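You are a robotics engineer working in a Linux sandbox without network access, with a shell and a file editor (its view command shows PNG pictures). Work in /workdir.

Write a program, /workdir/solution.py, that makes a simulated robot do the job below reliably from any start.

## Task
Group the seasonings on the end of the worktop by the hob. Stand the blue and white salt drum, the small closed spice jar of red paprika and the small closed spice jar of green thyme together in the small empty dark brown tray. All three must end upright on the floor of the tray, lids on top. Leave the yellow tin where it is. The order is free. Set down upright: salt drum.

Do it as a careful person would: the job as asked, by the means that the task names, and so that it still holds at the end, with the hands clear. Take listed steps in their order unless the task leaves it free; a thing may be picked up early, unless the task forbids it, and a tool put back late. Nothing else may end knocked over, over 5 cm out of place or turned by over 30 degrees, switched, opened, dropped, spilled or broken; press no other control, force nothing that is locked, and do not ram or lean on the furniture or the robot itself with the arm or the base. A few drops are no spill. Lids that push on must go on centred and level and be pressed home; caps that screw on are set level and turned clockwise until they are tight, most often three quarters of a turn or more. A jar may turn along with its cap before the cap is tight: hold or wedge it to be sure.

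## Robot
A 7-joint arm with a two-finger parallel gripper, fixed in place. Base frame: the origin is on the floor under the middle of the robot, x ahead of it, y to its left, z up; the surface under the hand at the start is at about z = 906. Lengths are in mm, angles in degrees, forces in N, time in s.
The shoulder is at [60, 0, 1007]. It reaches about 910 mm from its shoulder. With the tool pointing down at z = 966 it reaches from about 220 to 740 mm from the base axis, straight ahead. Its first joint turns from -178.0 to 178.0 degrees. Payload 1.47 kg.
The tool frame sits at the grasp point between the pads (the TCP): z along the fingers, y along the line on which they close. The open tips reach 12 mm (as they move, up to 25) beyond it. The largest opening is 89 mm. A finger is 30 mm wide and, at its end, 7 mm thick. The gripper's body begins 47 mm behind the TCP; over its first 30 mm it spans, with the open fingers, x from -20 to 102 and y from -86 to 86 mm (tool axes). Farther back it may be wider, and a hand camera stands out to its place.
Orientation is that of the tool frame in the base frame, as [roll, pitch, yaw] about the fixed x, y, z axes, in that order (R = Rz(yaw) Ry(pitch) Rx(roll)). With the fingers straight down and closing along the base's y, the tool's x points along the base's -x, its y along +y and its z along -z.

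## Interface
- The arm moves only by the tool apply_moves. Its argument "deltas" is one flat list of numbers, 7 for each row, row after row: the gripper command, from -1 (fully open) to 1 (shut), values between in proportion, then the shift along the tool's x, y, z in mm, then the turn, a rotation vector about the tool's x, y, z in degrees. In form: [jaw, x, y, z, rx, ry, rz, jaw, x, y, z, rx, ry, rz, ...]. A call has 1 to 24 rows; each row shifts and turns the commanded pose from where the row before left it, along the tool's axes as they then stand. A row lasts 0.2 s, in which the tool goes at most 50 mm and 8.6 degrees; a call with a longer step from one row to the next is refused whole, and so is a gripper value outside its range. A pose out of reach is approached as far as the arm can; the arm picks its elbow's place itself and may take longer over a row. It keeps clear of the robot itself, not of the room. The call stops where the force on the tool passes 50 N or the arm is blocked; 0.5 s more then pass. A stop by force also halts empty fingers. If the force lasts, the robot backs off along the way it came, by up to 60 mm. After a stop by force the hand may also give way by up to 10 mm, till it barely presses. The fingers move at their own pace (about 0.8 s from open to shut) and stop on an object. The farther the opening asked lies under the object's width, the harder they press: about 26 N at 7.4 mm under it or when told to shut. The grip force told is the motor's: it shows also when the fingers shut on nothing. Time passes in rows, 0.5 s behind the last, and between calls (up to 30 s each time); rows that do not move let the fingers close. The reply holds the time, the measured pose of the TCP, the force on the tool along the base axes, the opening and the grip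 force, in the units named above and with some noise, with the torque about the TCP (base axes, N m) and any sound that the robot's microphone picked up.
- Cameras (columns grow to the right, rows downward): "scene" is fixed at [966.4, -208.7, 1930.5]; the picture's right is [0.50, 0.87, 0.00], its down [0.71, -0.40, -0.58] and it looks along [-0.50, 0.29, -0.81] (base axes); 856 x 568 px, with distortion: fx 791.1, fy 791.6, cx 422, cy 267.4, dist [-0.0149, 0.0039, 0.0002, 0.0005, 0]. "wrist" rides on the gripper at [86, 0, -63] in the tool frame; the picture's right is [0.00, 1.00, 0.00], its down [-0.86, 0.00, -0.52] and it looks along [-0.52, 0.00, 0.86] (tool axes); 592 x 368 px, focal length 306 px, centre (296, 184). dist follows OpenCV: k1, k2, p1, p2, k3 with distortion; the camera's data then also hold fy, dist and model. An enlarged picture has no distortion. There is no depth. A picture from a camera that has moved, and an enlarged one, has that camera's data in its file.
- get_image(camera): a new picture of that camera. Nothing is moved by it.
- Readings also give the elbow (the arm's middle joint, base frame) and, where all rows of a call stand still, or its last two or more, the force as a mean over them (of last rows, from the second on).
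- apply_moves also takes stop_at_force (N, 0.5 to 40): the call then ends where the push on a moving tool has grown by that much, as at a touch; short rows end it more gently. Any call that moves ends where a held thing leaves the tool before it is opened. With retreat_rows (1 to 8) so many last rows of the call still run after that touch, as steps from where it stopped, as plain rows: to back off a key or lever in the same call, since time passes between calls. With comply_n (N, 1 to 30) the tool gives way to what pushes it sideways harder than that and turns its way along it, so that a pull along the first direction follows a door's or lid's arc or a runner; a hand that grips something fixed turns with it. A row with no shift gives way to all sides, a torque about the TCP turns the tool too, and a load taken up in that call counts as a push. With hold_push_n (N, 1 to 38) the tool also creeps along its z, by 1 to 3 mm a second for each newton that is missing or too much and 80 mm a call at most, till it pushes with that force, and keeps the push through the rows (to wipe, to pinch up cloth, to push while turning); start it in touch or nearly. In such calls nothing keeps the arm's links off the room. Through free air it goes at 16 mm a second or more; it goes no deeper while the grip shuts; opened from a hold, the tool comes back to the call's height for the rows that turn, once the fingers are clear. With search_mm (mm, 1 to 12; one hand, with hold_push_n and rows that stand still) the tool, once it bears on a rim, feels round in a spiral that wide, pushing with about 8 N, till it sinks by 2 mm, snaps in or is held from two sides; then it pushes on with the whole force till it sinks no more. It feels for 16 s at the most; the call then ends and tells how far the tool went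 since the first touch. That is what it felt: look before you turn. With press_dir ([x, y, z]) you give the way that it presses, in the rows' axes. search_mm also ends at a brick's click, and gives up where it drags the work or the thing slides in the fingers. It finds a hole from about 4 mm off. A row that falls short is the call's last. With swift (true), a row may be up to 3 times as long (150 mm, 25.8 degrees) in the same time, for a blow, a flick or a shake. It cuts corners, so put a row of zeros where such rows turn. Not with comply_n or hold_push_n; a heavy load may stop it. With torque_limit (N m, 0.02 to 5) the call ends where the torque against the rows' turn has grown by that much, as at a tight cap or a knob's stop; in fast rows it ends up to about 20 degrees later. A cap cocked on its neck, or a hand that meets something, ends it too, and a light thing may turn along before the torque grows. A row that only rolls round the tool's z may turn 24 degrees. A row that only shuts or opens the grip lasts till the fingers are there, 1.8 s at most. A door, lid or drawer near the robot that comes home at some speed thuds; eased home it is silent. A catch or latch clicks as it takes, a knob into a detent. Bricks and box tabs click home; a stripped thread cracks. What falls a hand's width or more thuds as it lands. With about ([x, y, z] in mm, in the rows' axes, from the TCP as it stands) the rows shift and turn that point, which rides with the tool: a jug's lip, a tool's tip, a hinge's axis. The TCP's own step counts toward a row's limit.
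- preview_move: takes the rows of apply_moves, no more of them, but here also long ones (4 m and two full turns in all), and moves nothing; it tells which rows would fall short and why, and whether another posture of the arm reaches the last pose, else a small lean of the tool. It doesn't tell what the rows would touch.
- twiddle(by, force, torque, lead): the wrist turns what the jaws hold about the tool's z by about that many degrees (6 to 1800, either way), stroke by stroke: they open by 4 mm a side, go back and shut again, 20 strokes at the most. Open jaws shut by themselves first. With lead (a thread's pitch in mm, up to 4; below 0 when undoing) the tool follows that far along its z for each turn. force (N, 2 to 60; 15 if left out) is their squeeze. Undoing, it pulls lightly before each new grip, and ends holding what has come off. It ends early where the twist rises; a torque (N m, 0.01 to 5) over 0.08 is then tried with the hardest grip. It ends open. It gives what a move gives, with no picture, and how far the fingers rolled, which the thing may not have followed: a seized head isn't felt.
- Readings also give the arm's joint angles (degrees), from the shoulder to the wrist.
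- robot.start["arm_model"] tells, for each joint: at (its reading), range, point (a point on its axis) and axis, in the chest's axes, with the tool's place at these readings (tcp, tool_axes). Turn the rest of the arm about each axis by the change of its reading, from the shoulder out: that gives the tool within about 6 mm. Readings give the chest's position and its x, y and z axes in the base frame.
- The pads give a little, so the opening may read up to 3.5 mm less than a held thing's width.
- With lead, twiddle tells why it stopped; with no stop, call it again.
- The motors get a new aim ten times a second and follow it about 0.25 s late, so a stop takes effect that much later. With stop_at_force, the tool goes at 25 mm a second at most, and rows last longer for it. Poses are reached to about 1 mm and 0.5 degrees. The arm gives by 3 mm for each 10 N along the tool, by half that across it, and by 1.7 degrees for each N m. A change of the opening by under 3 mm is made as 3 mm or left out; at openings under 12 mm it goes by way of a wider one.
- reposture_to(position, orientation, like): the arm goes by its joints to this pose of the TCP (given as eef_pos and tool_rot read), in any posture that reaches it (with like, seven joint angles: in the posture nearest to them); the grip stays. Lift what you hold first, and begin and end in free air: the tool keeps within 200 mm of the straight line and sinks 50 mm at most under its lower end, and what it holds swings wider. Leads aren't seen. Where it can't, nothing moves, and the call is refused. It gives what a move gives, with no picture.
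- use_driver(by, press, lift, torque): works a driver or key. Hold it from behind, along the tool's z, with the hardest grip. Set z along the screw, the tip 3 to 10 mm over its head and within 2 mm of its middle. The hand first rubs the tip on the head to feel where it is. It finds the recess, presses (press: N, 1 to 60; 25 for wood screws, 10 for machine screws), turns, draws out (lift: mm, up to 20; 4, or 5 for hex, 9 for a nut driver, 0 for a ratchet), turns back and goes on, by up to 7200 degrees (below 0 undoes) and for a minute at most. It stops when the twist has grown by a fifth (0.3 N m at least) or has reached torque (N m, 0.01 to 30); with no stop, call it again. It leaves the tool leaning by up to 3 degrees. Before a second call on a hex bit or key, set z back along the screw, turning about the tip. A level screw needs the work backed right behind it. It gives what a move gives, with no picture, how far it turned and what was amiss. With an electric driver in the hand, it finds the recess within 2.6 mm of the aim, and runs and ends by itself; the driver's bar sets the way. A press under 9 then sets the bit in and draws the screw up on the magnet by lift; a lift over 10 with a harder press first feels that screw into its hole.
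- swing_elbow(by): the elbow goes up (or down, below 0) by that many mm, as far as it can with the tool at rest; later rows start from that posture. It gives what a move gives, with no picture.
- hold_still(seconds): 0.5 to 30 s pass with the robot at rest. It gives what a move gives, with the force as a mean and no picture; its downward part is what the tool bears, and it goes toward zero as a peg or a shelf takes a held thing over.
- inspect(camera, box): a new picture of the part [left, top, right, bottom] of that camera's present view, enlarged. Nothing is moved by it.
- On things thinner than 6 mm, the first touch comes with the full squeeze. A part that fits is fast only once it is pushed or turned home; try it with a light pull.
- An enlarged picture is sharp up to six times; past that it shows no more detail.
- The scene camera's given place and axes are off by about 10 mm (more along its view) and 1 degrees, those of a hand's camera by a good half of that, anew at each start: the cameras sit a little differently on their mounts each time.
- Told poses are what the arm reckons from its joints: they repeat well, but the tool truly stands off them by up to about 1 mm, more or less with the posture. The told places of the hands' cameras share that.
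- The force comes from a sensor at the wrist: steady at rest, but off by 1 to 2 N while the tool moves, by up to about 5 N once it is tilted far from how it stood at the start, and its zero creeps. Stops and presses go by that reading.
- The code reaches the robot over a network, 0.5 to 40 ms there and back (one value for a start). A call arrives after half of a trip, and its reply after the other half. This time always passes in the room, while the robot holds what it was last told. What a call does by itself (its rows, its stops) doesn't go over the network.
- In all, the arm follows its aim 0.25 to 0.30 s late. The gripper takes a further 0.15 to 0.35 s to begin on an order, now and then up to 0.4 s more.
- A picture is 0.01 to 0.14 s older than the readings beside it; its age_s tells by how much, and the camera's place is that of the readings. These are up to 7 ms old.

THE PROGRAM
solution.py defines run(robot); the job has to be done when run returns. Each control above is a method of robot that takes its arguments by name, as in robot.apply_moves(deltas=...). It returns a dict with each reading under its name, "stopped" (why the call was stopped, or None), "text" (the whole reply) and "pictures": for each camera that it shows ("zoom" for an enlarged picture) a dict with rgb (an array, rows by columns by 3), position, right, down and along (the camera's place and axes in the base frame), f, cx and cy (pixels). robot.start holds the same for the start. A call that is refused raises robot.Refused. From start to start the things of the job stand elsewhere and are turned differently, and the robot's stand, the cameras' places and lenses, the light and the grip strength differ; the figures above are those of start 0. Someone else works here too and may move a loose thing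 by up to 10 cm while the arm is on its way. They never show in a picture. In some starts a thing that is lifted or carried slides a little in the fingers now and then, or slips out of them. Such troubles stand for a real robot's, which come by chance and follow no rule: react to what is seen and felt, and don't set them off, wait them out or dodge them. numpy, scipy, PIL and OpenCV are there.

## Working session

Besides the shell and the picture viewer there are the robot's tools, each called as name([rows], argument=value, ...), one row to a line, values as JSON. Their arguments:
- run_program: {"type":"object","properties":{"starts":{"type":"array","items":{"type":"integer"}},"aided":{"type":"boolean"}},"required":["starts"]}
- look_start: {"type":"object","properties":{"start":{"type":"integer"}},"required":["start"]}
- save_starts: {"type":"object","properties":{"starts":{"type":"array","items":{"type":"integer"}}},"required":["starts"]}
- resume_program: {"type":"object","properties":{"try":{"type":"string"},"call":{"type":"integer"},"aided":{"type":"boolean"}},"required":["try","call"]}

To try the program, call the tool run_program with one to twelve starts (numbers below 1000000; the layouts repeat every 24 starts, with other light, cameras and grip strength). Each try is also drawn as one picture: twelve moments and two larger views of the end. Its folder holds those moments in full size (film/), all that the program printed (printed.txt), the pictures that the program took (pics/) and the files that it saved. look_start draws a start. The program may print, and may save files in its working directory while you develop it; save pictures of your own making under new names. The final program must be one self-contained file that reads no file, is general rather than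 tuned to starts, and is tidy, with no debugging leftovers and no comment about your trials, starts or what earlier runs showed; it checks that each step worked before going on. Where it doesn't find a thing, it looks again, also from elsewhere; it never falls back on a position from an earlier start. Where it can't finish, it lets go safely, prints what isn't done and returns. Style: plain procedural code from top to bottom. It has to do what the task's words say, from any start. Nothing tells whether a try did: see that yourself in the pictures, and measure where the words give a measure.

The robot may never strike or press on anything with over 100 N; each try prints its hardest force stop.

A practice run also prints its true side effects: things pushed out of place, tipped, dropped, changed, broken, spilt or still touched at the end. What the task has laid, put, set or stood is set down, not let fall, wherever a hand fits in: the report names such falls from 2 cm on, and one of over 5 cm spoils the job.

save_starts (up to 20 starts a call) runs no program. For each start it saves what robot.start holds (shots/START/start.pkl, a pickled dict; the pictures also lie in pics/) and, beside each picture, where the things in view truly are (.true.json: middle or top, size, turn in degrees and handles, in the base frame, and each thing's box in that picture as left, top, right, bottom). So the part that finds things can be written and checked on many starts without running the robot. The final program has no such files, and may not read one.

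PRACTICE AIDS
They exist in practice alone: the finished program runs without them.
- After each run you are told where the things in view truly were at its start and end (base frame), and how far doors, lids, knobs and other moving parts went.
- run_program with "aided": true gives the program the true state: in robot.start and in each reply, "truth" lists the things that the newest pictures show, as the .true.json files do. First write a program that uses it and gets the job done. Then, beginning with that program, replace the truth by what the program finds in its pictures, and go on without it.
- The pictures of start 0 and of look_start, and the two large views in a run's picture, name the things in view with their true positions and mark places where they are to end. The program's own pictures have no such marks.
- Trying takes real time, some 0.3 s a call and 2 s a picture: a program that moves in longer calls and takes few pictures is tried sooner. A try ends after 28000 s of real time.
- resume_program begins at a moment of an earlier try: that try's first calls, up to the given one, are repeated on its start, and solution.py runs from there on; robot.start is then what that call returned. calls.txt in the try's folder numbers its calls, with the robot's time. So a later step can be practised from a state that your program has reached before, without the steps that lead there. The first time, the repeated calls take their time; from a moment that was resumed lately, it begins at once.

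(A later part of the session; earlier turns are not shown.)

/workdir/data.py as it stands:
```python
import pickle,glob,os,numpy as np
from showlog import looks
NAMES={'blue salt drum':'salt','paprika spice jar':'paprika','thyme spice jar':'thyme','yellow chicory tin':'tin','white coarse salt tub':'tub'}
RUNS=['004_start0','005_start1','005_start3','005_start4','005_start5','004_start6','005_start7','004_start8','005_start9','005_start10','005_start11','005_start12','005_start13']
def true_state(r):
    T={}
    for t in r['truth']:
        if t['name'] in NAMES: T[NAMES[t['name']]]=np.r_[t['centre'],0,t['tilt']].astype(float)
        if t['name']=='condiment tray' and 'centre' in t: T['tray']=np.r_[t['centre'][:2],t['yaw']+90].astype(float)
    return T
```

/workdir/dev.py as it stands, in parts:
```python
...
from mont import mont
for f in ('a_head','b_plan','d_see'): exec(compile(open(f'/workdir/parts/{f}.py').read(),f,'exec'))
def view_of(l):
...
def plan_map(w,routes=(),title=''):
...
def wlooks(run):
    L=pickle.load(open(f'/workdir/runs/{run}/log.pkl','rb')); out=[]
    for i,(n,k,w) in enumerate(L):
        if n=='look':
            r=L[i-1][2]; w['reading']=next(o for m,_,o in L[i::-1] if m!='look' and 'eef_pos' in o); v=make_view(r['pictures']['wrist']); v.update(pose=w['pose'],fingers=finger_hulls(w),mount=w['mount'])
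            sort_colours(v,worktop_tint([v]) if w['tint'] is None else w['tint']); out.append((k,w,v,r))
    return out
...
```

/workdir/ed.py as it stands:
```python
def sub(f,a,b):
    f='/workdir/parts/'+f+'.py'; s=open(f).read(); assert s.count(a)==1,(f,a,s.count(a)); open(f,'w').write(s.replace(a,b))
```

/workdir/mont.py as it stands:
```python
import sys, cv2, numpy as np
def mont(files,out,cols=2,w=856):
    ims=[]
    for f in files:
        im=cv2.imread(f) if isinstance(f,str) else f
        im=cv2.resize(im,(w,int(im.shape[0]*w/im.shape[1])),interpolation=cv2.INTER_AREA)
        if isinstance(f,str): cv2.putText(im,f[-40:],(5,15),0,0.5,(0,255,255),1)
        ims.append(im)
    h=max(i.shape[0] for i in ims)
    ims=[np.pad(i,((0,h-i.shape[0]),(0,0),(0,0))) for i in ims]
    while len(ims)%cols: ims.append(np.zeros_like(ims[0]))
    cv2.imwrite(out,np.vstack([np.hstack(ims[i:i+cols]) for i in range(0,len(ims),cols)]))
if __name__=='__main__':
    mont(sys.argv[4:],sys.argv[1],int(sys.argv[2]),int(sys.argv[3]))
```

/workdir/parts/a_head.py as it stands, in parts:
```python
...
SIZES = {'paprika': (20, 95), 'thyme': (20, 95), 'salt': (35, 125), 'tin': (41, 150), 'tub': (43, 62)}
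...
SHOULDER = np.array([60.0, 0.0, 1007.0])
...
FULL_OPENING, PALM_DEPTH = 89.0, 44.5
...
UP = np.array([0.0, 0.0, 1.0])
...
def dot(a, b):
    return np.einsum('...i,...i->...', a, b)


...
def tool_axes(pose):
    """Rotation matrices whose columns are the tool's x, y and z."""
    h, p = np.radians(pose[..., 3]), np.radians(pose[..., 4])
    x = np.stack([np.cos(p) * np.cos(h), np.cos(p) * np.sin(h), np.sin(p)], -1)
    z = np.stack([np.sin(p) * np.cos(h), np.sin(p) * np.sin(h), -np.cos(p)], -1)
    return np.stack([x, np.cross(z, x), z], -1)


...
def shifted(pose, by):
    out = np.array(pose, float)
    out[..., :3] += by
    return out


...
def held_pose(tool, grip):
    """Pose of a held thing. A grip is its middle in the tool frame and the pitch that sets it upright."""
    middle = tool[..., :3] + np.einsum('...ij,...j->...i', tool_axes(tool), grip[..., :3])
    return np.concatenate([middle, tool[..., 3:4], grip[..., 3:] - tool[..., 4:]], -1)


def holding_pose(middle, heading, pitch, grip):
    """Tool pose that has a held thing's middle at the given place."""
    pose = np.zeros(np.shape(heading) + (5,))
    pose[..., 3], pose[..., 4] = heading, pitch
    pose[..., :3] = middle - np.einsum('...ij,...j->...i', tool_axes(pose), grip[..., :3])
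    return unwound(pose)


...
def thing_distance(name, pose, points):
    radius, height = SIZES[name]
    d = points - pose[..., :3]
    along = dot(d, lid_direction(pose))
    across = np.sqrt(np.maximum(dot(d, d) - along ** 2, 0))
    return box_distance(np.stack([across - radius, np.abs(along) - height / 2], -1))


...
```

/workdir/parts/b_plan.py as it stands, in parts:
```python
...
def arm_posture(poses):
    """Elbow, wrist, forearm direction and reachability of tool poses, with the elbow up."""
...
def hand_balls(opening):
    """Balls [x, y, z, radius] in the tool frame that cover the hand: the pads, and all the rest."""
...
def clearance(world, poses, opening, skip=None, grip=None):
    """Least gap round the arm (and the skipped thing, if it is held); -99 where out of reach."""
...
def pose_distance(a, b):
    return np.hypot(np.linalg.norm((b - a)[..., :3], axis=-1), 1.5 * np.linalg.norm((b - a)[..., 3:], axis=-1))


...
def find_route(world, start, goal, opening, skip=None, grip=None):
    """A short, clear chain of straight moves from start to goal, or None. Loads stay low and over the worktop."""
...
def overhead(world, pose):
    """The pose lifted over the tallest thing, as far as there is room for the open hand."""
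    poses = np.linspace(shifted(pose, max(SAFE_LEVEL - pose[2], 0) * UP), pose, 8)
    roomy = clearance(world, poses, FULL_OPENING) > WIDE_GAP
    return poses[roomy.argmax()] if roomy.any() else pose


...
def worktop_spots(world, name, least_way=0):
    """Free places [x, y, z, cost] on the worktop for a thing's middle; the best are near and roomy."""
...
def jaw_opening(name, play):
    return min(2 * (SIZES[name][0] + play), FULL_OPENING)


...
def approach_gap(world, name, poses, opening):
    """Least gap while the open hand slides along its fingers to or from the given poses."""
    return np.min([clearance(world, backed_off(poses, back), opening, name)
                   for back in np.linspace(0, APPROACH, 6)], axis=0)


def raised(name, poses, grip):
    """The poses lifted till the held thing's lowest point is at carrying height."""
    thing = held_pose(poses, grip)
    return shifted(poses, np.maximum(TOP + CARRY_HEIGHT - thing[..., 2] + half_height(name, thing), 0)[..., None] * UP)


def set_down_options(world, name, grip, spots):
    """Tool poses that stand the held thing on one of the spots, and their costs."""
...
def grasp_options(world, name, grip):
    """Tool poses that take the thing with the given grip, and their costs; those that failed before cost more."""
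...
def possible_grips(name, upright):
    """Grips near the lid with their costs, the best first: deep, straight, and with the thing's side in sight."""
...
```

```bash
cd /workdir && cat > t31.py <<'E'
from dev import *
H=pickle.load(open('tmp/held2.pkl','rb'))+pickle.load(open('tmp/held.pkl','rb'))+pickle.load(open('tmp/held3.pkl','rb'))
print(len(H))
import collections
D=collections.defaultdict(list)
for run,i,n,w,v,e,T in H:
    D[(n=='salt',int(round(e[2]/5)*5))].append(w.get('width',w['reading']['width']))
for k in sorted(D): print(k,len(D[k]),np.round(np.percentile(D[k],[0,10,50,90,100]),1))
E
python t31.py; cat > t32.py <<'E'
from dev import *
L=wlooks('010_start109')
k,w,v,r=L[-1]; print(k,w['pose'],w['things'],w['worktop'])
LL=pickle.load(open('runs/010_start109/log.pkl','rb'))
for n,k,o in LL[-45:]:
    if n!='look' and 'eef_pos' in o: print(n,o['t'],o['eef_pos'],o['tool_rot'],o['width'],o['elbow'])
E
python t32.py | head -60
```

```text
746
(False, -15) 5 [39.5 39.7 40.  40.  40. ]
(False, -10) 10 [40. 40. 40. 40. 40.]
(False, -5) 21 [35.6 39.7 39.7 39.7 40. ]
(False, 0) 305 [35.5 39.5 39.7 40.1 44.9]
(False, 5) 4 [35.6 35.7 37.8 39.6 39.6]
(False, 10) 19 [44.7 44.7 44.8 44.9 44.9]
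(False, 15) 2 [35.5 35.9 37.7 39.5 39.9]
(False, 20) 21 [39.5 44.7 44.8 44.9 44.9]
(False, 30) 20 [35.6 44.7 44.8 44.9 44.9]
(False, 35) 1 [38.4 38.4 38.4 38.4 38.4]
(False, 40) 31 [35.5 36.  44.8 44.9 44.9]
(True, -30) 6 [67.5 67.5 67.6 67.8 68. ]
(True, -5) 2 [68. 68. 68. 68. 68.]
(True, 0) 123 [67.2 67.3 69.2 74.9 74.9]
(True, 5) 18 [67.3 67.5 68.2 69.2 69.5]
(True, 10) 38 [67.3 74.8 74.9 74.9 74.9]
(True, 20) 37 [74.8 74.8 74.9 74.9 74.9]
(True, 30) 37 [74.8 74.8 74.9 74.9 74.9]
(True, 35) 1 [68.8 68.8 68.8 68.8 68.8]
(True, 40) 44 [68.9 69.8 74.9 74.9 74.9]
(True, 45) 1 [69.2 69.2 69.2 69.2 69.2]
put_back [650.2        299.8        997.         100.15807612  12.10007155] {'salt': array([621.2165838 , 161.86178142, 962.5       ,   0.        ,   0.        ]), 'tin': array([750.03836121, 225.0184934 , 975.        ,   0.        ,   0.        ]), 'tub': array([712.78241263, 532.22904698, 931.        ,   0.        ,   0.        ]), 'paprika': array([394.391865  , 173.63819744, 951.60406879,   0.        ,   0.        ]), 'thyme': array([650.02386849, 300.11536296, 954.70046629, 100.15807612,  -0.10007155])} [559.75050641 -63.82296226 900.          44.82910811   0.        ]
apply_moves 101.3 [649.8, 300.2, 955.4] [-179.8, -11.9, 100.1] 40.1 [256.0, 111.9, 1201.1]
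apply_moves 103.2 [650.2, 299.8, 996.9] [179.8, -12.1, 100.2] 38.4 [256.9, 107.2, 1202.0]
hold_still 104.8 [650.2, 299.8, 997.0] [179.8, -12.1, 100.2] 38.4 [256.9, 107.2, 1202.0]
apply_moves 107.2 [650.1, 299.9, 988.6] [-179.8, -11.9, 100.1] 38.4 [257.9, 107.9, 1201.1]
apply_moves 108.3 [650.1, 299.9, 988.6] [-179.8, -11.9, 100.1] 53.5 [257.9, 107.9, 1201.1]
apply_moves 112.7 [652.8, 283.0, 1071.3] [-179.9, -11.9, 100.1] 53.5 [287.1, 96.0, 1172.9]
apply_moves 113.8 [652.7, 283.0, 1071.2] [179.7, -12.2, 100.2] 53.5 [282.1, 96.0, 1180.9]
apply_moves 115.2 [652.7, 283.0, 1071.2] [179.7, -12.2, 100.2] 88.3 [282.1, 96.0, 1180.9]
hold_still 117.4 [652.7, 283.0, 1071.2] [179.7, -12.2, 100.2] 88.3 [282.1, 96.0, 1180.9]
apply_moves 118.6 [652.8, 283.0, 1071.2] [-179.9, -11.9, 100.1] 88.3 [286.9, 96.0, 1173.0]
apply_moves 119.3 [652.8, 283.0, 1071.2] [-179.8, -11.9, 100.1] 88.3 [286.9, 96.0, 1173.0]
hold_still 121.6 [652.8, 283.0, 1071.2] [-179.8, -11.9, 100.1] 88.3 [286.9, 96.0, 1173.0]
apply_moves 122.7 [652.8, 283.0, 1071.2] [-179.8, -11.9, 100.1] 88.3 [286.9, 96.0, 1173.0]
apply_moves 123.5 [652.8, 283.0, 1071.2] [-179.8, -11.9, 100.1] 88.3 [286.9, 96.0, 1173.0]
hold_still 125.8 [652.8, 283.0, 1071.2] [-179.8, -11.9, 100.1] 88.3 [286.9, 96.0, 1173.0]
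apply_moves 127.0 [652.7, 283.0, 1071.1] [179.7, -12.2, 100.2] 88.3 [282.0, 95.8, 1181.1]
apply_moves 127.7 [652.7, 283.0, 1071.2] [179.7, -12.2, 100.2] 88.3 [282.0, 95.8, 1181.1]
hold_still 129.9 [652.7, 283.0, 1071.2] [179.7, -12.2, 100.2] 88.3 [282.0, 95.8, 1181.1]
apply_moves 131.1 [652.8, 283.1, 1071.3] [-179.9, -11.9, 100.1] 88.3 [287.1, 96.1, 1173.9]
apply_moves 131.9 [652.8, 283.1, 1071.2] [-179.9, -11.9, 100.1] 88.3 [287.1, 96.1, 1173.9]
hold_still 134.1 [652.8, 283.1, 1071.2] [-179.9, -11.9, 100.1] 88.3 [287.1, 96.1, 1173.9]
apply_moves 135.2 [652.8, 283.0, 1071.2] [-179.9, -11.9, 100.1] 88.3 [287.1, 96.1, 1173.9]
apply_moves 136.0 [652.8, 283.0, 1071.2] [-179.9, -11.9, 100.1] 88.3 [287.1, 96.1, 1173.9]
hold_still 138.2 [652.8, 283.0, 1071.2] [-179.9, -11.9, 100.1] 88.3 [287.1, 96.1, 1173.9]
apply_moves 139.4 [652.7, 283.0, 1071.2] [179.7, -12.2, 100.2] 88.3 [281.0, 95.8, 1181.1]
apply_moves 140.2 [652.7, 283.0, 1071.2] [179.7, -12.2, 100.2] 88.3 [282.0, 95.9, 1180.9]
hold_still 142.4 [652.7, 283.0, 1071.2] [179.7, -12.2, 100.2] 88.3 [282.0, 95.9, 1180.9]
apply_moves 143.6 [652.8, 283.1, 1071.3] [-179.9, -11.9, 100.1] 88.3 [287.1, 95.9, 1174.2]
apply_moves 144.3 [652.8, 283.0, 1071.2] [-179.9, -11.9, 100.1] 88.3 [287.1, 95.9, 1174.2]
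hold_still 146.6 [652.8, 283.0, 1071.2] [-179.9, -11.9, 100.1] 88.3 [287.1, 95.9, 1174.2]
apply_moves 147.7 [652.8, 283.0, 1071.2] [-179.9, -11.9, 100.1] 88.3 [287.1, 95.9, 1174.2]
apply_moves 148.5 [652.8, 283.0, 1071.2] [-179.9, -11.9, 100.1] 88.3 [287.1, 95.9, 1174.2]
hold_still 150.7 [652.8, 283.1, 1071.2] [-179.9, -11.9, 100.1] 88.3 [287.1, 95.9, 1174.2]
apply_moves 151.9 [652.8, 283.0, 1071.2] [-179.9, -11.9, 100.1] 88.3 [287.1, 95.9, 1174.2]
apply_moves 152.7 [652.8, 283.0, 1071.2] [-179.9, -11.9, 100.1] 88.3 [287.1, 95.9, 1174.2]
hold_still 154.9 [652.8, 283.0, 1071.2] [-179.9, -11.9, 100.1] 88.3 [287.1, 95.9, 1174.2]
apply_moves 156.0 [652.7, 283.0, 1071.2] [179.7, -12.2, 100.2] 88.3 [281.0, 96.0, 1181.0]
apply_moves 156.8 [652.7, 283.0, 1071.2] [179.7, -12.2, 100.2] 88.3 [281.0, 96.0, 1181.0]
hold_still 159.0 [652.7, 283.0, 1071.2] [179.7, -12.2, 100.2] 88.3 [281.0, 96.0, 1181.0]
apply_moves 160.2 [652.8, 283.1, 1071.3] [-179.9, -11.9, 100.1] 88.3 [286.9, 96.0, 1174.0]
```

```bash
cd /workdir && cat > t32.py <<'E'
from dev import *
L=wlooks('010_start109')
k,w,v,r=L[-1]
w['held']=None; w['grip']=None
p=np.array([652.8,283,1071.2,100.2,12.2])
P=np.array([shifted(p,dz*UP) for dz in range(0,200,10)])
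print(clearance(w,P,88)); print(arm_posture(P)[3]); print(np.linalg.norm(arm_posture(P)[1]-SHOULDER,axis=1))
for g in ([400,200,1150,30,0],[400,200,1150,100,0],[400,200,1220,-100,20]):
    t=time.time(); print(find_route(w,p,np.array(g,float),88),time.time()-t)
print(w['pose'])
E
python t32.py
```

```text
[-99. -99. -99. -99. -99. -99. -99. -99. -99. -99. -99. -99. -99. -99. -99. -99. -99. -99. -99. -99.]
[False False False False False False False False False False False False False False False False False False False False]
[644.40930379 649.05663552 653.91019359 658.87914181 663.96089241 669.15287838 674.45255688 679.85741239 685.36495961 690.97274595 696.67835386 702.4794028  708.37355101 714.35849704 720.43198101 726.59178569
 732.83573741 739.1617067  745.56760885 752.05140425]
None 0.4817016124725342
None 0.24142098426818848
None 1.5134496688842773
[650.2        299.8        997.         100.15807612  12.10007155]
```

```bash
cd /workdir && cat > ed1.py <<'E'
from ed import sub
sub('a_head','''    """Elbow, wrist, forearm direction and reachability of tool poses, with the elbow up."""''','''    """Elbow, wrist and forearm direction for tool poses, with the elbow up, and a strain that is below 0 within reach."""''')
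sub('a_head','''    fine = (span < 630) & (dot(wrist - SHOULDER, out) > 170) & (bend > 25) & (bend < 160)
    fine &= (roll < 160) & (twist > 0.1) & (np.linalg.norm(wrist - before, axis=-1) < 3)
    return elbow, wrist, fore, fine
''','''    strain = [span - 630, 170 - dot(wrist - SHOULDER, out), 25 - bend, bend - 160, roll - 160,
              10 - 100 * twist, np.linalg.norm(wrist - before, axis=-1) - 3]
    return elbow, wrist, fore, np.max(strain, axis=0)
''')
E
grep -n "def arm_posture" parts/*.py; sed -i "s/'a_head'/'b_plan'/" ed1.py; grep -c "def arm_posture" parts/a_head.py parts/b_plan.py
```

```text
parts/b_plan.py:3:def arm_posture(poses):
parts/a_head.py:0
parts/b_plan.py:1
```

```bash
cd /workdir && cp -r parts parts_v4 && cat >> ed1.py <<'E'
sub('b_plan','''    """Least gap round the arm (and the skipped thing, if it is held); -99 where out of reach."""
    elbow, wrist, fore, fine = arm_posture(poses)
''','''    """Least gap round the arm (and the skipped thing, if it is held); -99 where out of reach."""
    elbow, wrist, fore, strain = arm_posture(poses)
    strain_now = max(arm_posture(world['pose'])[3] + 1, 0)      # there is a way back from where the arm is
    fine = strain < strain_now * (pose_distance(poses, world['pose']) < 120)
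''')
E
python ed1.py; cat > t32.py <<'E'
from dev import *
L=wlooks('010_start109')
k,w,v,r=L[-1]
w['held']=None; w['grip']=None
w['pose']=p=np.array([652.8,283,1071.2,100.2,12.2])
print(overhead(w,p))
for g in ([400,200,1150,30,0],[400,200,1150,100,0],[400,200,1220,-100,20]):
    t=time.time(); print(find_route(w,p,np.array(g,float),88),time.time()-t)
L=wlooks('010_start113')
k,w,v,r=L[92]; print(k); print(w['things'],w['tray'],w['worktop'])
cv2.imwrite('tmp/a.png',plan_map(w))
for cost,grip in possible_grips('salt',False):
    g,c=grasp_options(w,'salt',grip)
    sp=worktop_spots(w,'salt')
    p,pc=set_down_options(w,'salt',grip,sp)
    print(round(cost),grip.round(),g.round().tolist(),clearance(w,g,89,'salt').round(),c.round(),pc.min().round())
E
python t32.py
```

```text
[ 652.8  283.  1071.2  100.2   12.2]
[array([ 400.,  200., 1150.,   30.,    0.])] 0.004680633544921875
[array([ 400.,  200., 1150.,  100.,    0.])] 0.004405498504638672
[array([ 400.,  200., 1220., -100.,   20.])] 0.0053102970123291016
reach_for
{'tin': array([715.70204388, 188.51172791, 975.        ,   0.        ,   0.        ]), 'tub': array([675.69588263, 497.81839307, 931.        ,   0.        ,   0.        ]), 'salt': array([561.05551574, 201.088872  , 934.38287149,  21.4707278 ,  88.66109508]), 'paprika': array([317.98551182, 165.52724877, 951.5       ,   0.        ,   0.        ]), 'thyme': array([350.82821314, 202.66221025, 951.5       ,   0.        ,   0.        ])} [368.61888043 156.42817655 900.         140.48696101   0.        ] [524.38281292 -99.09312931 900.          45.14450819   0.        ]
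0 [ 0.  0. 22.  0.] [[582.0, 209.0, 935.0, 21.0, -89.0], [582.0, 209.0, 935.0, 201.0, 89.0]] [-99. -99.] [inf inf] 0.0
4 [ 0.  0. 22.  0.] [[582.0, 209.0, 935.0, 21.0, -89.0], [582.0, 209.0, 935.0, 201.0, 89.0]] [-99. -99.] [inf inf] 0.0
4 [ 0.  0. 32.  0.] [[591.0, 213.0, 935.0, 21.0, -89.0], [591.0, 213.0, 935.0, 201.0, 89.0]] [-99. -99.] [inf inf] 0.0
5 [  7.   0.  32. -12.] [[591.0, 213.0, 935.0, 21.0, -101.0], [591.0, 213.0, 935.0, 201.0, 77.0]] [-99. -99.] [inf inf] 0.0
5 [-7.  0. 32. 12.] [[591.0, 213.0, 935.0, 21.0, -77.0], [591.0, 213.0, 935.0, 201.0, 101.0]] [-99. -99.] [inf inf] 0.0
7 [ 12.   0.  30. -22.] [[591.0, 213.0, 935.0, 21.0, -111.0], [591.0, 213.0, 935.0, 201.0, 67.0]] [-99. -99.] [inf inf] 0.0
8 [ 0.  0. 42.  0.] [[600.0, 216.0, 935.0, 21.0, -89.0], [600.0, 216.0, 935.0, 201.0, 89.0]] [-99. -99.] [inf inf] 0.0
8 [ 17.   0.  28. -32.] [[591.0, 213.0, 935.0, 21.0, -121.0], [591.0, 213.0, 935.0, 201.0, 57.0]] [-99. -99.] [inf inf] 0.0
8 [ 0.  0. 32.  0.] [[591.0, 213.0, 935.0, 21.0, -89.0], [591.0, 213.0, 935.0, 201.0, 89.0]] [-99. -99.] [inf inf] 0.0
9 [  9.   0.  41. -12.] [[600.0, 216.0, 935.0, 21.0, -101.0], [600.0, 216.0, 935.0, 201.0, 77.0]] [-99. -99.] [inf inf] 0.0
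9 [-9.  0. 41. 12.] [[600.0, 216.0, 935.0, 21.0, -77.0], [600.0, 216.0, 935.0, 201.0, 101.0]] [-99. -99.] [inf inf] 0.0
9 [ -1.   0.  33. -12.] [[591.0, 213.0, 927.0, 21.0, -101.0], [591.0, 213.0, 943.0, 201.0, 77.0]] [-99. -99.] [inf inf] 0.0
9 [ 1.  0. 33. 12.] [[591.0, 213.0, 943.0, 21.0, -77.0], [591.0, 213.0, 927.0, 201.0, 101.0]] [-99. -99.] [inf inf] 0.0
10 [ 16.   0.  38. -22.] [[600.0, 216.0, 935.0, 21.0, -111.0], [600.0, 216.0, 935.0, 201.0, 67.0]] [-99. -99.] [inf inf] 0.0
11 [  5.   0.  33. -22.] [[591.0, 213.0, 927.0, 21.0, -111.0], [591.0, 213.0, 943.0, 201.0, 67.0]] [-99. -99.] [inf inf] 0.0
11 [ 0.  0. 50.  0.] [[608.0, 220.0, 936.0, 21.0, -89.0], [608.0, 220.0, 936.0, 201.0, 89.0]] [-99. -99.] [inf inf] 0.0
11 [ 22.   0.  35. -32.] [[600.0, 216.0, 935.0, 21.0, -121.0], [600.0, 216.0, 935.0, 201.0, 57.0]] [-99. -99.] [inf inf] 0.0
12 [ 0.  0. 42.  0.] [[600.0, 216.0, 935.0, 21.0, -89.0], [600.0, 216.0, 935.0, 201.0, 89.0]] [-99. -99.] [inf inf] 0.0
12 [-12.   0.  30.  22.] [[591.0, 213.0, 935.0, 21.0, -67.0], [591.0, 213.0, 935.0, 201.0, 111.0]] [-99. -99.] [inf inf] 0.0
12 [ 10.   0.  32. -32.] [[591.0, 213.0, 927.0, 21.0, -121.0], [591.0, 213.0, 943.0, 201.0, 57.0]] [-99. -99.] [inf inf] 0.0
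13 [ 28.   0.  31. -42.] [[600.0, 216.0, 935.0, 21.0, -131.0], [600.0, 216.0, 935.0, 201.0, 47.0]] [-99. -99.] [inf inf] 0.0
13 [ 10.   0.  49. -12.] [[608.0, 220.0, 936.0, 21.0, -101.0], [608.0, 220.0, 936.0, 201.0, 77.0]] [-99. -99.] [inf inf] 0.0
13 [-10.   0.  49.  12.] [[608.0, 220.0, 936.0, 21.0, -77.0], [608.0, 220.0, 936.0, 201.0, 101.0]] [-99. -99.] [inf inf] 0.0
13 [-17.   0.  28.  32.] [[591.0, 213.0, 935.0, 21.0, -57.0], [591.0, 213.0, 935.0, 201.0, 121.0]] [-99. -99.] [inf inf] 0.0
13 [  1.   0.  42. -12.] [[600.0, 216.0, 927.0, 21.0, -101.0], [599.0, 216.0, 943.0, 201.0, 77.0]] [-99. -99.] [inf inf] 0.0
13 [-1.  0. 42. 12.] [[599.0, 216.0, 943.0, 21.0, -77.0], [600.0, 216.0, 927.0, 201.0, 101.0]] [-99. -99.] [inf inf] 0.0
14 [ 33.   0.  26. -52.] [[600.0, 216.0, 935.0, 21.0, -141.0], [600.0, 216.0, 935.0, 201.0, 37.0]] [-99. -99.] [inf inf] 0.0
14 [ 19.   0.  47. -22.] [[608.0, 220.0, 936.0, 21.0, -111.0], [608.0, 220.0, 936.0, 201.0, 67.0]] [-99. -99.] [inf inf] 0.0
14 [  8.   0.  41. -22.] [[600.0, 216.0, 927.0, 21.0, -111.0], [599.0, 216.0, 943.0, 201.0, 67.0]] [-99. -99.] [inf inf] 0.0
15 [ 27.   0.  43. -32.] [[608.0, 220.0, 936.0, 21.0, -121.0], [608.0, 220.0, 936.0, 201.0, 57.0]] [-99. -99.] [inf inf] 0.0
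15 [ 0.  0. 50.  0.] [[608.0, 220.0, 936.0, 21.0, -89.0], [608.0, 220.0, 936.0, 201.0, 89.0]] [-99. -99.] [inf inf] 0.0
15 [-16.   0.  38.  22.] [[600.0, 216.0, 935.0, 21.0, -67.0], [600.0, 216.0, 935.0, 201.0, 111.0]] [-99. -99.] [inf inf] 0.0
15 [ 15.   0.  39. -32.] [[600.0, 216.0, 927.0, 21.0, -121.0], [599.0, 216.0, 943.0, 201.0, 57.0]] [-99. -99.] [inf inf] 0.0
16 [-5.  0. 33. 22.] [[591.0, 213.0, 943.0, 21.0, -67.0], [591.0, 213.0, 927.0, 201.0, 111.0]] [-99. -99.] [inf inf] 0.0
16 [ 34.   0.  38. -42.] [[608.0, 220.0, 936.0, 21.0, -131.0], [608.0, 220.0, 936.0, 201.0, 47.0]] [-99. -99.] [inf inf] 0.0
16 [-22.   0.  35.  32.] [[600.0, 216.0, 935.0, 21.0, -57.0], [600.0, 216.0, 935.0, 201.0, 121.0]] [-99. -99.] [inf inf] 0.0
17 [ 22.   0.  36. -42.] [[600.0, 216.0, 927.0, 21.0, -131.0], [599.0, 216.0, 943.0, 201.0, 47.0]] [-99. -99.] [inf inf] 0.0
17 [  3.   0.  51. -12.] [[608.0, 220.0, 928.0, 21.0, -101.0], [608.0, 219.0, 944.0, 201.0, 77.0]] [-99. -99.] [inf inf] 0.0
17 [-3.  0. 51. 12.] [[608.0, 219.0, 944.0, 21.0, -77.0], [608.0, 220.0, 928.0, 201.0, 101.0]] [-99. -99.] [inf inf] 0.0
17 [-10.   0.  32.  32.] [[591.0, 213.0, 943.0, 21.0, -57.0], [591.0, 213.0, 927.0, 201.0, 121.0]] [-99. -99.] [inf inf] 0.0
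17 [ 40.   0.  31. -52.] [[608.0, 220.0, 936.0, 21.0, -141.0], [608.0, 220.0, 936.0, 201.0, 37.0]] [-99. -99.] [inf inf] 0.0
18 [-28.   0.  31.  42.] [[600.0, 216.0, 935.0, 21.0, -47.0], [600.0, 216.0, 935.0, 201.0, 131.0]] [-99. -99.] [inf inf] 0.0
18 [-31.   0.  10.  72.] [[591.0, 213.0, 935.0, 21.0, -17.0], [591.0, 213.0, 935.0, 201.0, 161.0]] [  6. -99.] [inf inf] 0.0
18 [ 28.   0.  32. -52.] [[600.0, 216.0, 927.0, 21.0, -141.0], [599.0, 216.0, 943.0, 201.0, 37.0]] [-99. -99.] [inf inf] 0.0
18 [ 12.   0.  50. -22.] [[608.0, 220.0, 928.0, 21.0, -111.0], [608.0, 219.0, 944.0, 201.0, 67.0]] [-99. -99.] [inf inf] 0.0
19 [-19.   0.  47.  22.] [[608.0, 220.0, 936.0, 21.0, -67.0], [608.0, 220.0, 936.0, 201.0, 111.0]] [-99. -99.] [inf inf] 0.0
19 [-33.   0.  26.  52.] [[600.0, 216.0, 935.0, 21.0, -37.0], [600.0, 216.0, 935.0, 201.0, 141.0]] [-99. -99.] [inf inf] 0.0
19 [ 20.   0.  47. -32.] [[608.0, 220.0, 928.0, 21.0, -121.0], [608.0, 219.0, 944.0, 201.0, 57.0]] [-99. -99.] [inf inf] 0.0
19 [-8.  0. 41. 22.] [[599.0, 216.0, 943.0, 21.0, -67.0], [600.0, 216.0, 927.0, 201.0, 111.0]] [-99. -99.] [inf inf] 0.0
20 [-27.   0.  43.  32.] [[608.0, 220.0, 936.0, 21.0, -57.0], [608.0, 220.0, 936.0, 201.0, 121.0]] [-99. -99.] [inf inf] 0.0
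20 [-37.   0.  19.  62.] [[600.0, 216.0, 935.0, 21.0, -27.0], [600.0, 216.0, 935.0, 201.0, 151.0]] [-99. -99.] [inf inf] 0.0
20 [ 28.   0.  43. -42.] [[608.0, 220.0, 928.0, 21.0, -131.0], [608.0, 219.0, 944.0, 201.0, 47.0]] [-99. -99.] [inf inf] 0.0
20 [-15.   0.  39.  32.] [[599.0, 216.0, 943.0, 21.0, -57.0], [600.0, 216.0, 927.0, 201.0, 121.0]] [-99. -99.] [inf inf] 0.0
21 [-34.   0.  38.  42.] [[608.0, 220.0, 936.0, 21.0, -47.0], [608.0, 220.0, 936.0, 201.0, 131.0]] [-99. -99.] [inf inf] 0.0
21 [-39.   0.  13.  72.] [[600.0, 216.0, 935.0, 21.0, -17.0], [600.0, 216.0, 935.0, 201.0, 161.0]] [  4. -99.] [inf inf] 0.0
21 [ 35.   0.  37. -52.] [[608.0, 220.0, 928.0, 21.0, -141.0], [608.0, 219.0, 944.0, 201.0, 37.0]] [-99. -99.] [inf inf] 0.0
22 [-22.   0.  36.  42.] [[599.0, 216.0, 943.0, 21.0, -47.0], [600.0, 216.0, 927.0, 201.0, 131.0]] [-99. -99.] [inf inf] 0.0
22 [-28.   0.  18.  72.] [[591.0, 213.0, 943.0, 21.0, -17.0], [591.0, 213.0, 927.0, 201.0, 161.0]] [  6. -99.] [inf inf] 0.0
22 [-40.   0.  31.  52.] [[608.0, 220.0, 936.0, 21.0, -37.0], [608.0, 220.0, 936.0, 201.0, 141.0]] [-99. -99.] [inf inf] 0.0
23 [-12.   0.  50.  22.] [[608.0, 219.0, 944.0, 21.0, -67.0], [608.0, 220.0, 928.0, 201.0, 111.0]] [-99. -99.] [inf inf] 0.0
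23 [-28.   0.  32.  52.] [[599.0, 216.0, 943.0, 21.0, -37.0], [600.0, 216.0, 927.0, 201.0, 141.0]] [-99. -99.] [inf inf] 0.0
24 [-45.   0.  24.  62.] [[608.0, 220.0, 936.0, 21.0, -27.0], [608.0, 220.0, 936.0, 201.0, 151.0]] [-99. -99.] [inf inf] 0.0
24 [-20.   0.  47.  32.] [[608.0, 219.0, 944.0, 21.0, -57.0], [608.0, 220.0, 928.0, 201.0, 121.0]] [-99. -99.] [inf inf] 0.0
24 [-33.   0.  27.  62.] [[599.0, 216.0, 943.0, 21.0, -27.0], [600.0, 216.0, 927.0, 201.0, 151.0]] [-99. -99.] [inf inf] 0.0
25 [-48.   0.  16.  72.] [[608.0, 220.0, 936.0, 21.0, -17.0], [608.0, 220.0, 936.0, 201.0, 161.0]] [ -3. -99.] [inf inf] 0.0
25 [-28.   0.  43.  42.] [[608.0, 219.0, 944.0, 21.0, -47.0], [608.0, 220.0, 928.0, 201.0, 131.0]] [-99. -99.] [inf inf] 0.0
25 [-37.   0.  20.  72.] [[599.0, 216.0, 943.0, 21.0, -17.0], [600.0, 216.0, 927.0, 201.0, 161.0]] [  5. -99.] [inf inf] 0.0
26 [-35.   0.  37.  52.] [[608.0, 219.0, 944.0, 21.0, -37.0], [608.0, 220.0, 928.0, 201.0, 141.0]] [-99. -99.] [inf inf] 0.0
28 [-41.   0.  31.  62.] [[608.0, 219.0, 944.0, 21.0, -27.0], [608.0, 220.0, 928.0, 201.0, 151.0]] [-99. -99.] [inf inf] 0.0
29 [-46.   0.  23.  72.] [[608.0, 219.0, 944.0, 21.0, -17.0], [608.0, 220.0, 928.0, 201.0, 161.0]] [ -2. -99.] [inf inf] 0.0
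```

```bash
cd /workdir && cat > t33.py <<'E'
from dev import *
L=wlooks('010_start102')
for idx in (3,43):
    k,w,v,r=L[idx+1]; print(k); print({n:p.round() for n,p in w['things'].items()},w['tray'].round(),w['worktop'].round())
    if idx==43: cv2.imwrite('tmp/a.png',plan_map(w))
    name='salt'
    for pitch in range(10,91,5):
        row=[]
        for depth in (50,40,30,25,21,16,12):
            down = np.array([-np.sin(np.radians(pitch)), 0, np.cos(np.radians(pitch))])
            grip = np.r_[(SIZES[name][1] / 2 - depth) * down, pitch]
            rest = hand_balls(jaw_opening(name, 0))[1]
            balls = rest[:, :3] @ tool_axes(np.zeros(5)).T
            inward = depth * down[2] + SIZES[name][0] * abs(down[0])
            ok=inward < PALM_DEPTH and (thing_distance(name, held_pose(np.zeros(5), grip), balls) - rest[:, 3]).min() > 1
            if not ok: row.append('   .   '); continue
            poses = holding_pose(w['things'][name][:3], np.arange(0,360,3.), pitch, grip)
            g=np.array([approach_gap(w, name, poses, jaw_opening(name, 11)),clearance(w, poses, jaw_opening(name, 0), name),clearance(w, raised(name, poses, grip), jaw_opening(name, 0), name, grip)]).min(0)
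            row.append(f'{g.max():3.0f}@{poses[g.argmax(),3]:4.0f}')
        print(pitch,' '.join(row))
E
python t33.py
```

```text
surveyTraceback (most recent call last):
  File "/workdir/t33.py", line 4, in <module>
    k,w,v,r=L[idx+1]; print(k); print({n:p.round() for n,p in w['things'].items()},w['tray'].round(),w['worktop'].round())
                                                                                   ^^^^^^^^^^^^^^^
AttributeError: 'NoneType' object has no attribute 'round'
```

View /workdir/tmp/a.png

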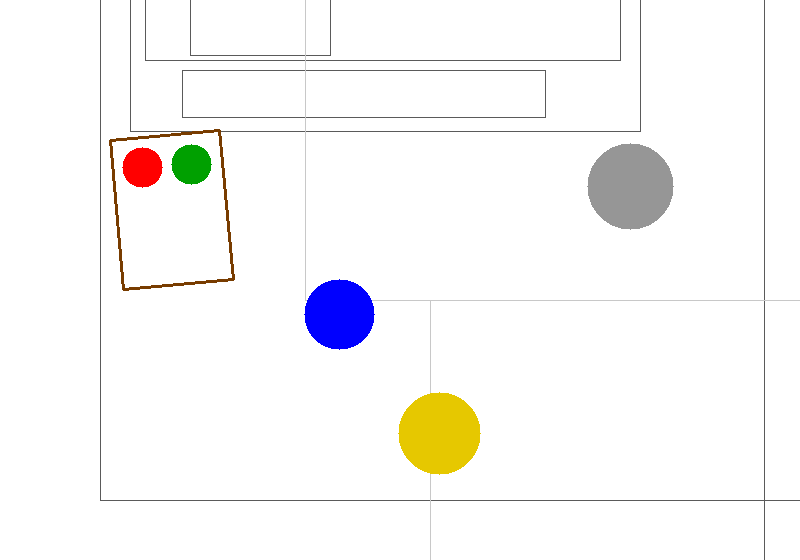

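```bash
cd /workdir && sed -i 's/for idx in (3,43)/for idx in (4,43)/' t33.py && python t33.py
```

```text
reach_for
{'salt': array([ 328., -743.,  962.,    0.,    0.]), 'tin': array([ 318., -604.,  975.,    0.,    0.]), 'tub': array([ 525., -685.,  931.,    0.,    0.]), 'paprika': array([ 466., -230.,  948.,    0.,    0.]), 'thyme': array([ 501., -531.,  948.,    0.,    0.])} [ 444. -358.  900.  102.    0.] [ 208. -151.  900.  270.    0.]
10    .       .    -99@  -0 -99@  -0 -99@  -0 -99@  -0 -99@  -0
15    .       .    -99@  -0 -99@  -0 -99@  -0 -99@  -0 -99@  -0
20    .       .    -99@  -0 -99@  -0 -99@  -0 -99@  -0 -99@  -0
25    .       .    -99@  -0 -99@  -0 -99@  -0 -99@  -0 -99@  -0
30    .       .    -99@  -0 -99@  -0 -99@  -0 -99@  -0 -99@  -0
35    .       .       .     15@ -51  16@ -51  18@ -51  16@ -54
40    .       .       .     10@ -51  12@ -51  14@ -51  16@ -51
45    .       .       .      5@ -54   7@ -54   9@ -51  12@ -51
50    .       .       .     -5@-114  -2@-114   0@ -48   4@ -48
55    .       .       .    -11@-117  -8@-117  -4@-117  -0@-117
60    .       .       .    -15@-120 -13@-120 -12@-117  -9@-117
65    .       .    -27@-117 -22@-123 -19@-120 -17@-120 -16@-123
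70    .       .    -32@-117 -30@-117 -26@-123 -22@-120 -20@-120
75    .    -37@-126 -37@-126 -36@-126 -35@-126 -30@-126 -26@-126
80 -99@  -0 -99@  -0 -99@  -0 -99@  -0 -99@  -0 -99@  -0 -99@  -0
85 -99@  -0 -99@  -0 -99@  -0 -99@  -0 -99@  -0 -99@  -0 -99@  -0
90 -99@  -0 -99@  -0 -99@  -0 -99@  -0 -99@  -0 -99@  -0 -99@  -0
reach_for
{'tin': array([ 318., -603.,  975.,    0.,    0.]), 'tub': array([ 525., -684.,  931.,    0.,    0.]), 'salt': array([ 354., -712.,  962.,    0.,    0.]), 'paprika': array([ 459., -309.,  952.,    0.,    0.]), 'thyme': array([ 411., -321.,  952.,    0.,    0.])} [ 445. -360.  900.  103.    0.] [ 209. -151.  900.  270.    0.]
10    .       .    -99@   0 -99@   0 -99@   0 -99@   0 -99@   0
15    .       .    -99@   0 -99@   0 -99@   0 -99@   0 -99@   0
20    .       .    -99@   0 -99@   0 -99@   0 -99@   0 -99@   0
25    .       .    -99@   0 -99@   0 -99@   0 -99@   0 -99@   0
30    .       .     -6@ -42  -5@ -45  -4@ -48   1@ -48   5@ -51
35    .       .       .     -0@ -36   1@ -36   5@ -36   7@ -36
40    .       .       .     -4@-105  -4@-105  -1@ -36   1@ -36
45    .       .       .    -10@-105  -7@ -39  -5@ -39  -3@-105
50    .       .       .    -16@-108 -12@-105  -9@-102  -8@ -39
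55    .       .       .    -21@-108 -19@ -36 -14@-102 -10@ -42
60    .       .       .    -23@-108 -23@-108 -20@-105 -16@-102
65    .       .    -34@-105 -30@-111 -26@-108 -25@-108 -23@-105
70    .       .    -35@-126 -35@-126 -35@-114 -33@-126 -29@-126
75    .    -31@-129 -31@-129 -31@-129 -31@-129 -31@-129 -31@-129
80 -99@   0 -99@   0 -99@   0 -99@   0 -99@   0 -99@   0 -99@   0
85 -99@   0 -99@   0 -99@   0 -99@   0 -99@   0 -99@   0 -99@   0
90 -99@   0 -99@   0 -99@   0 -99@   0 -99@   0 -99@   0 -99@   0
```

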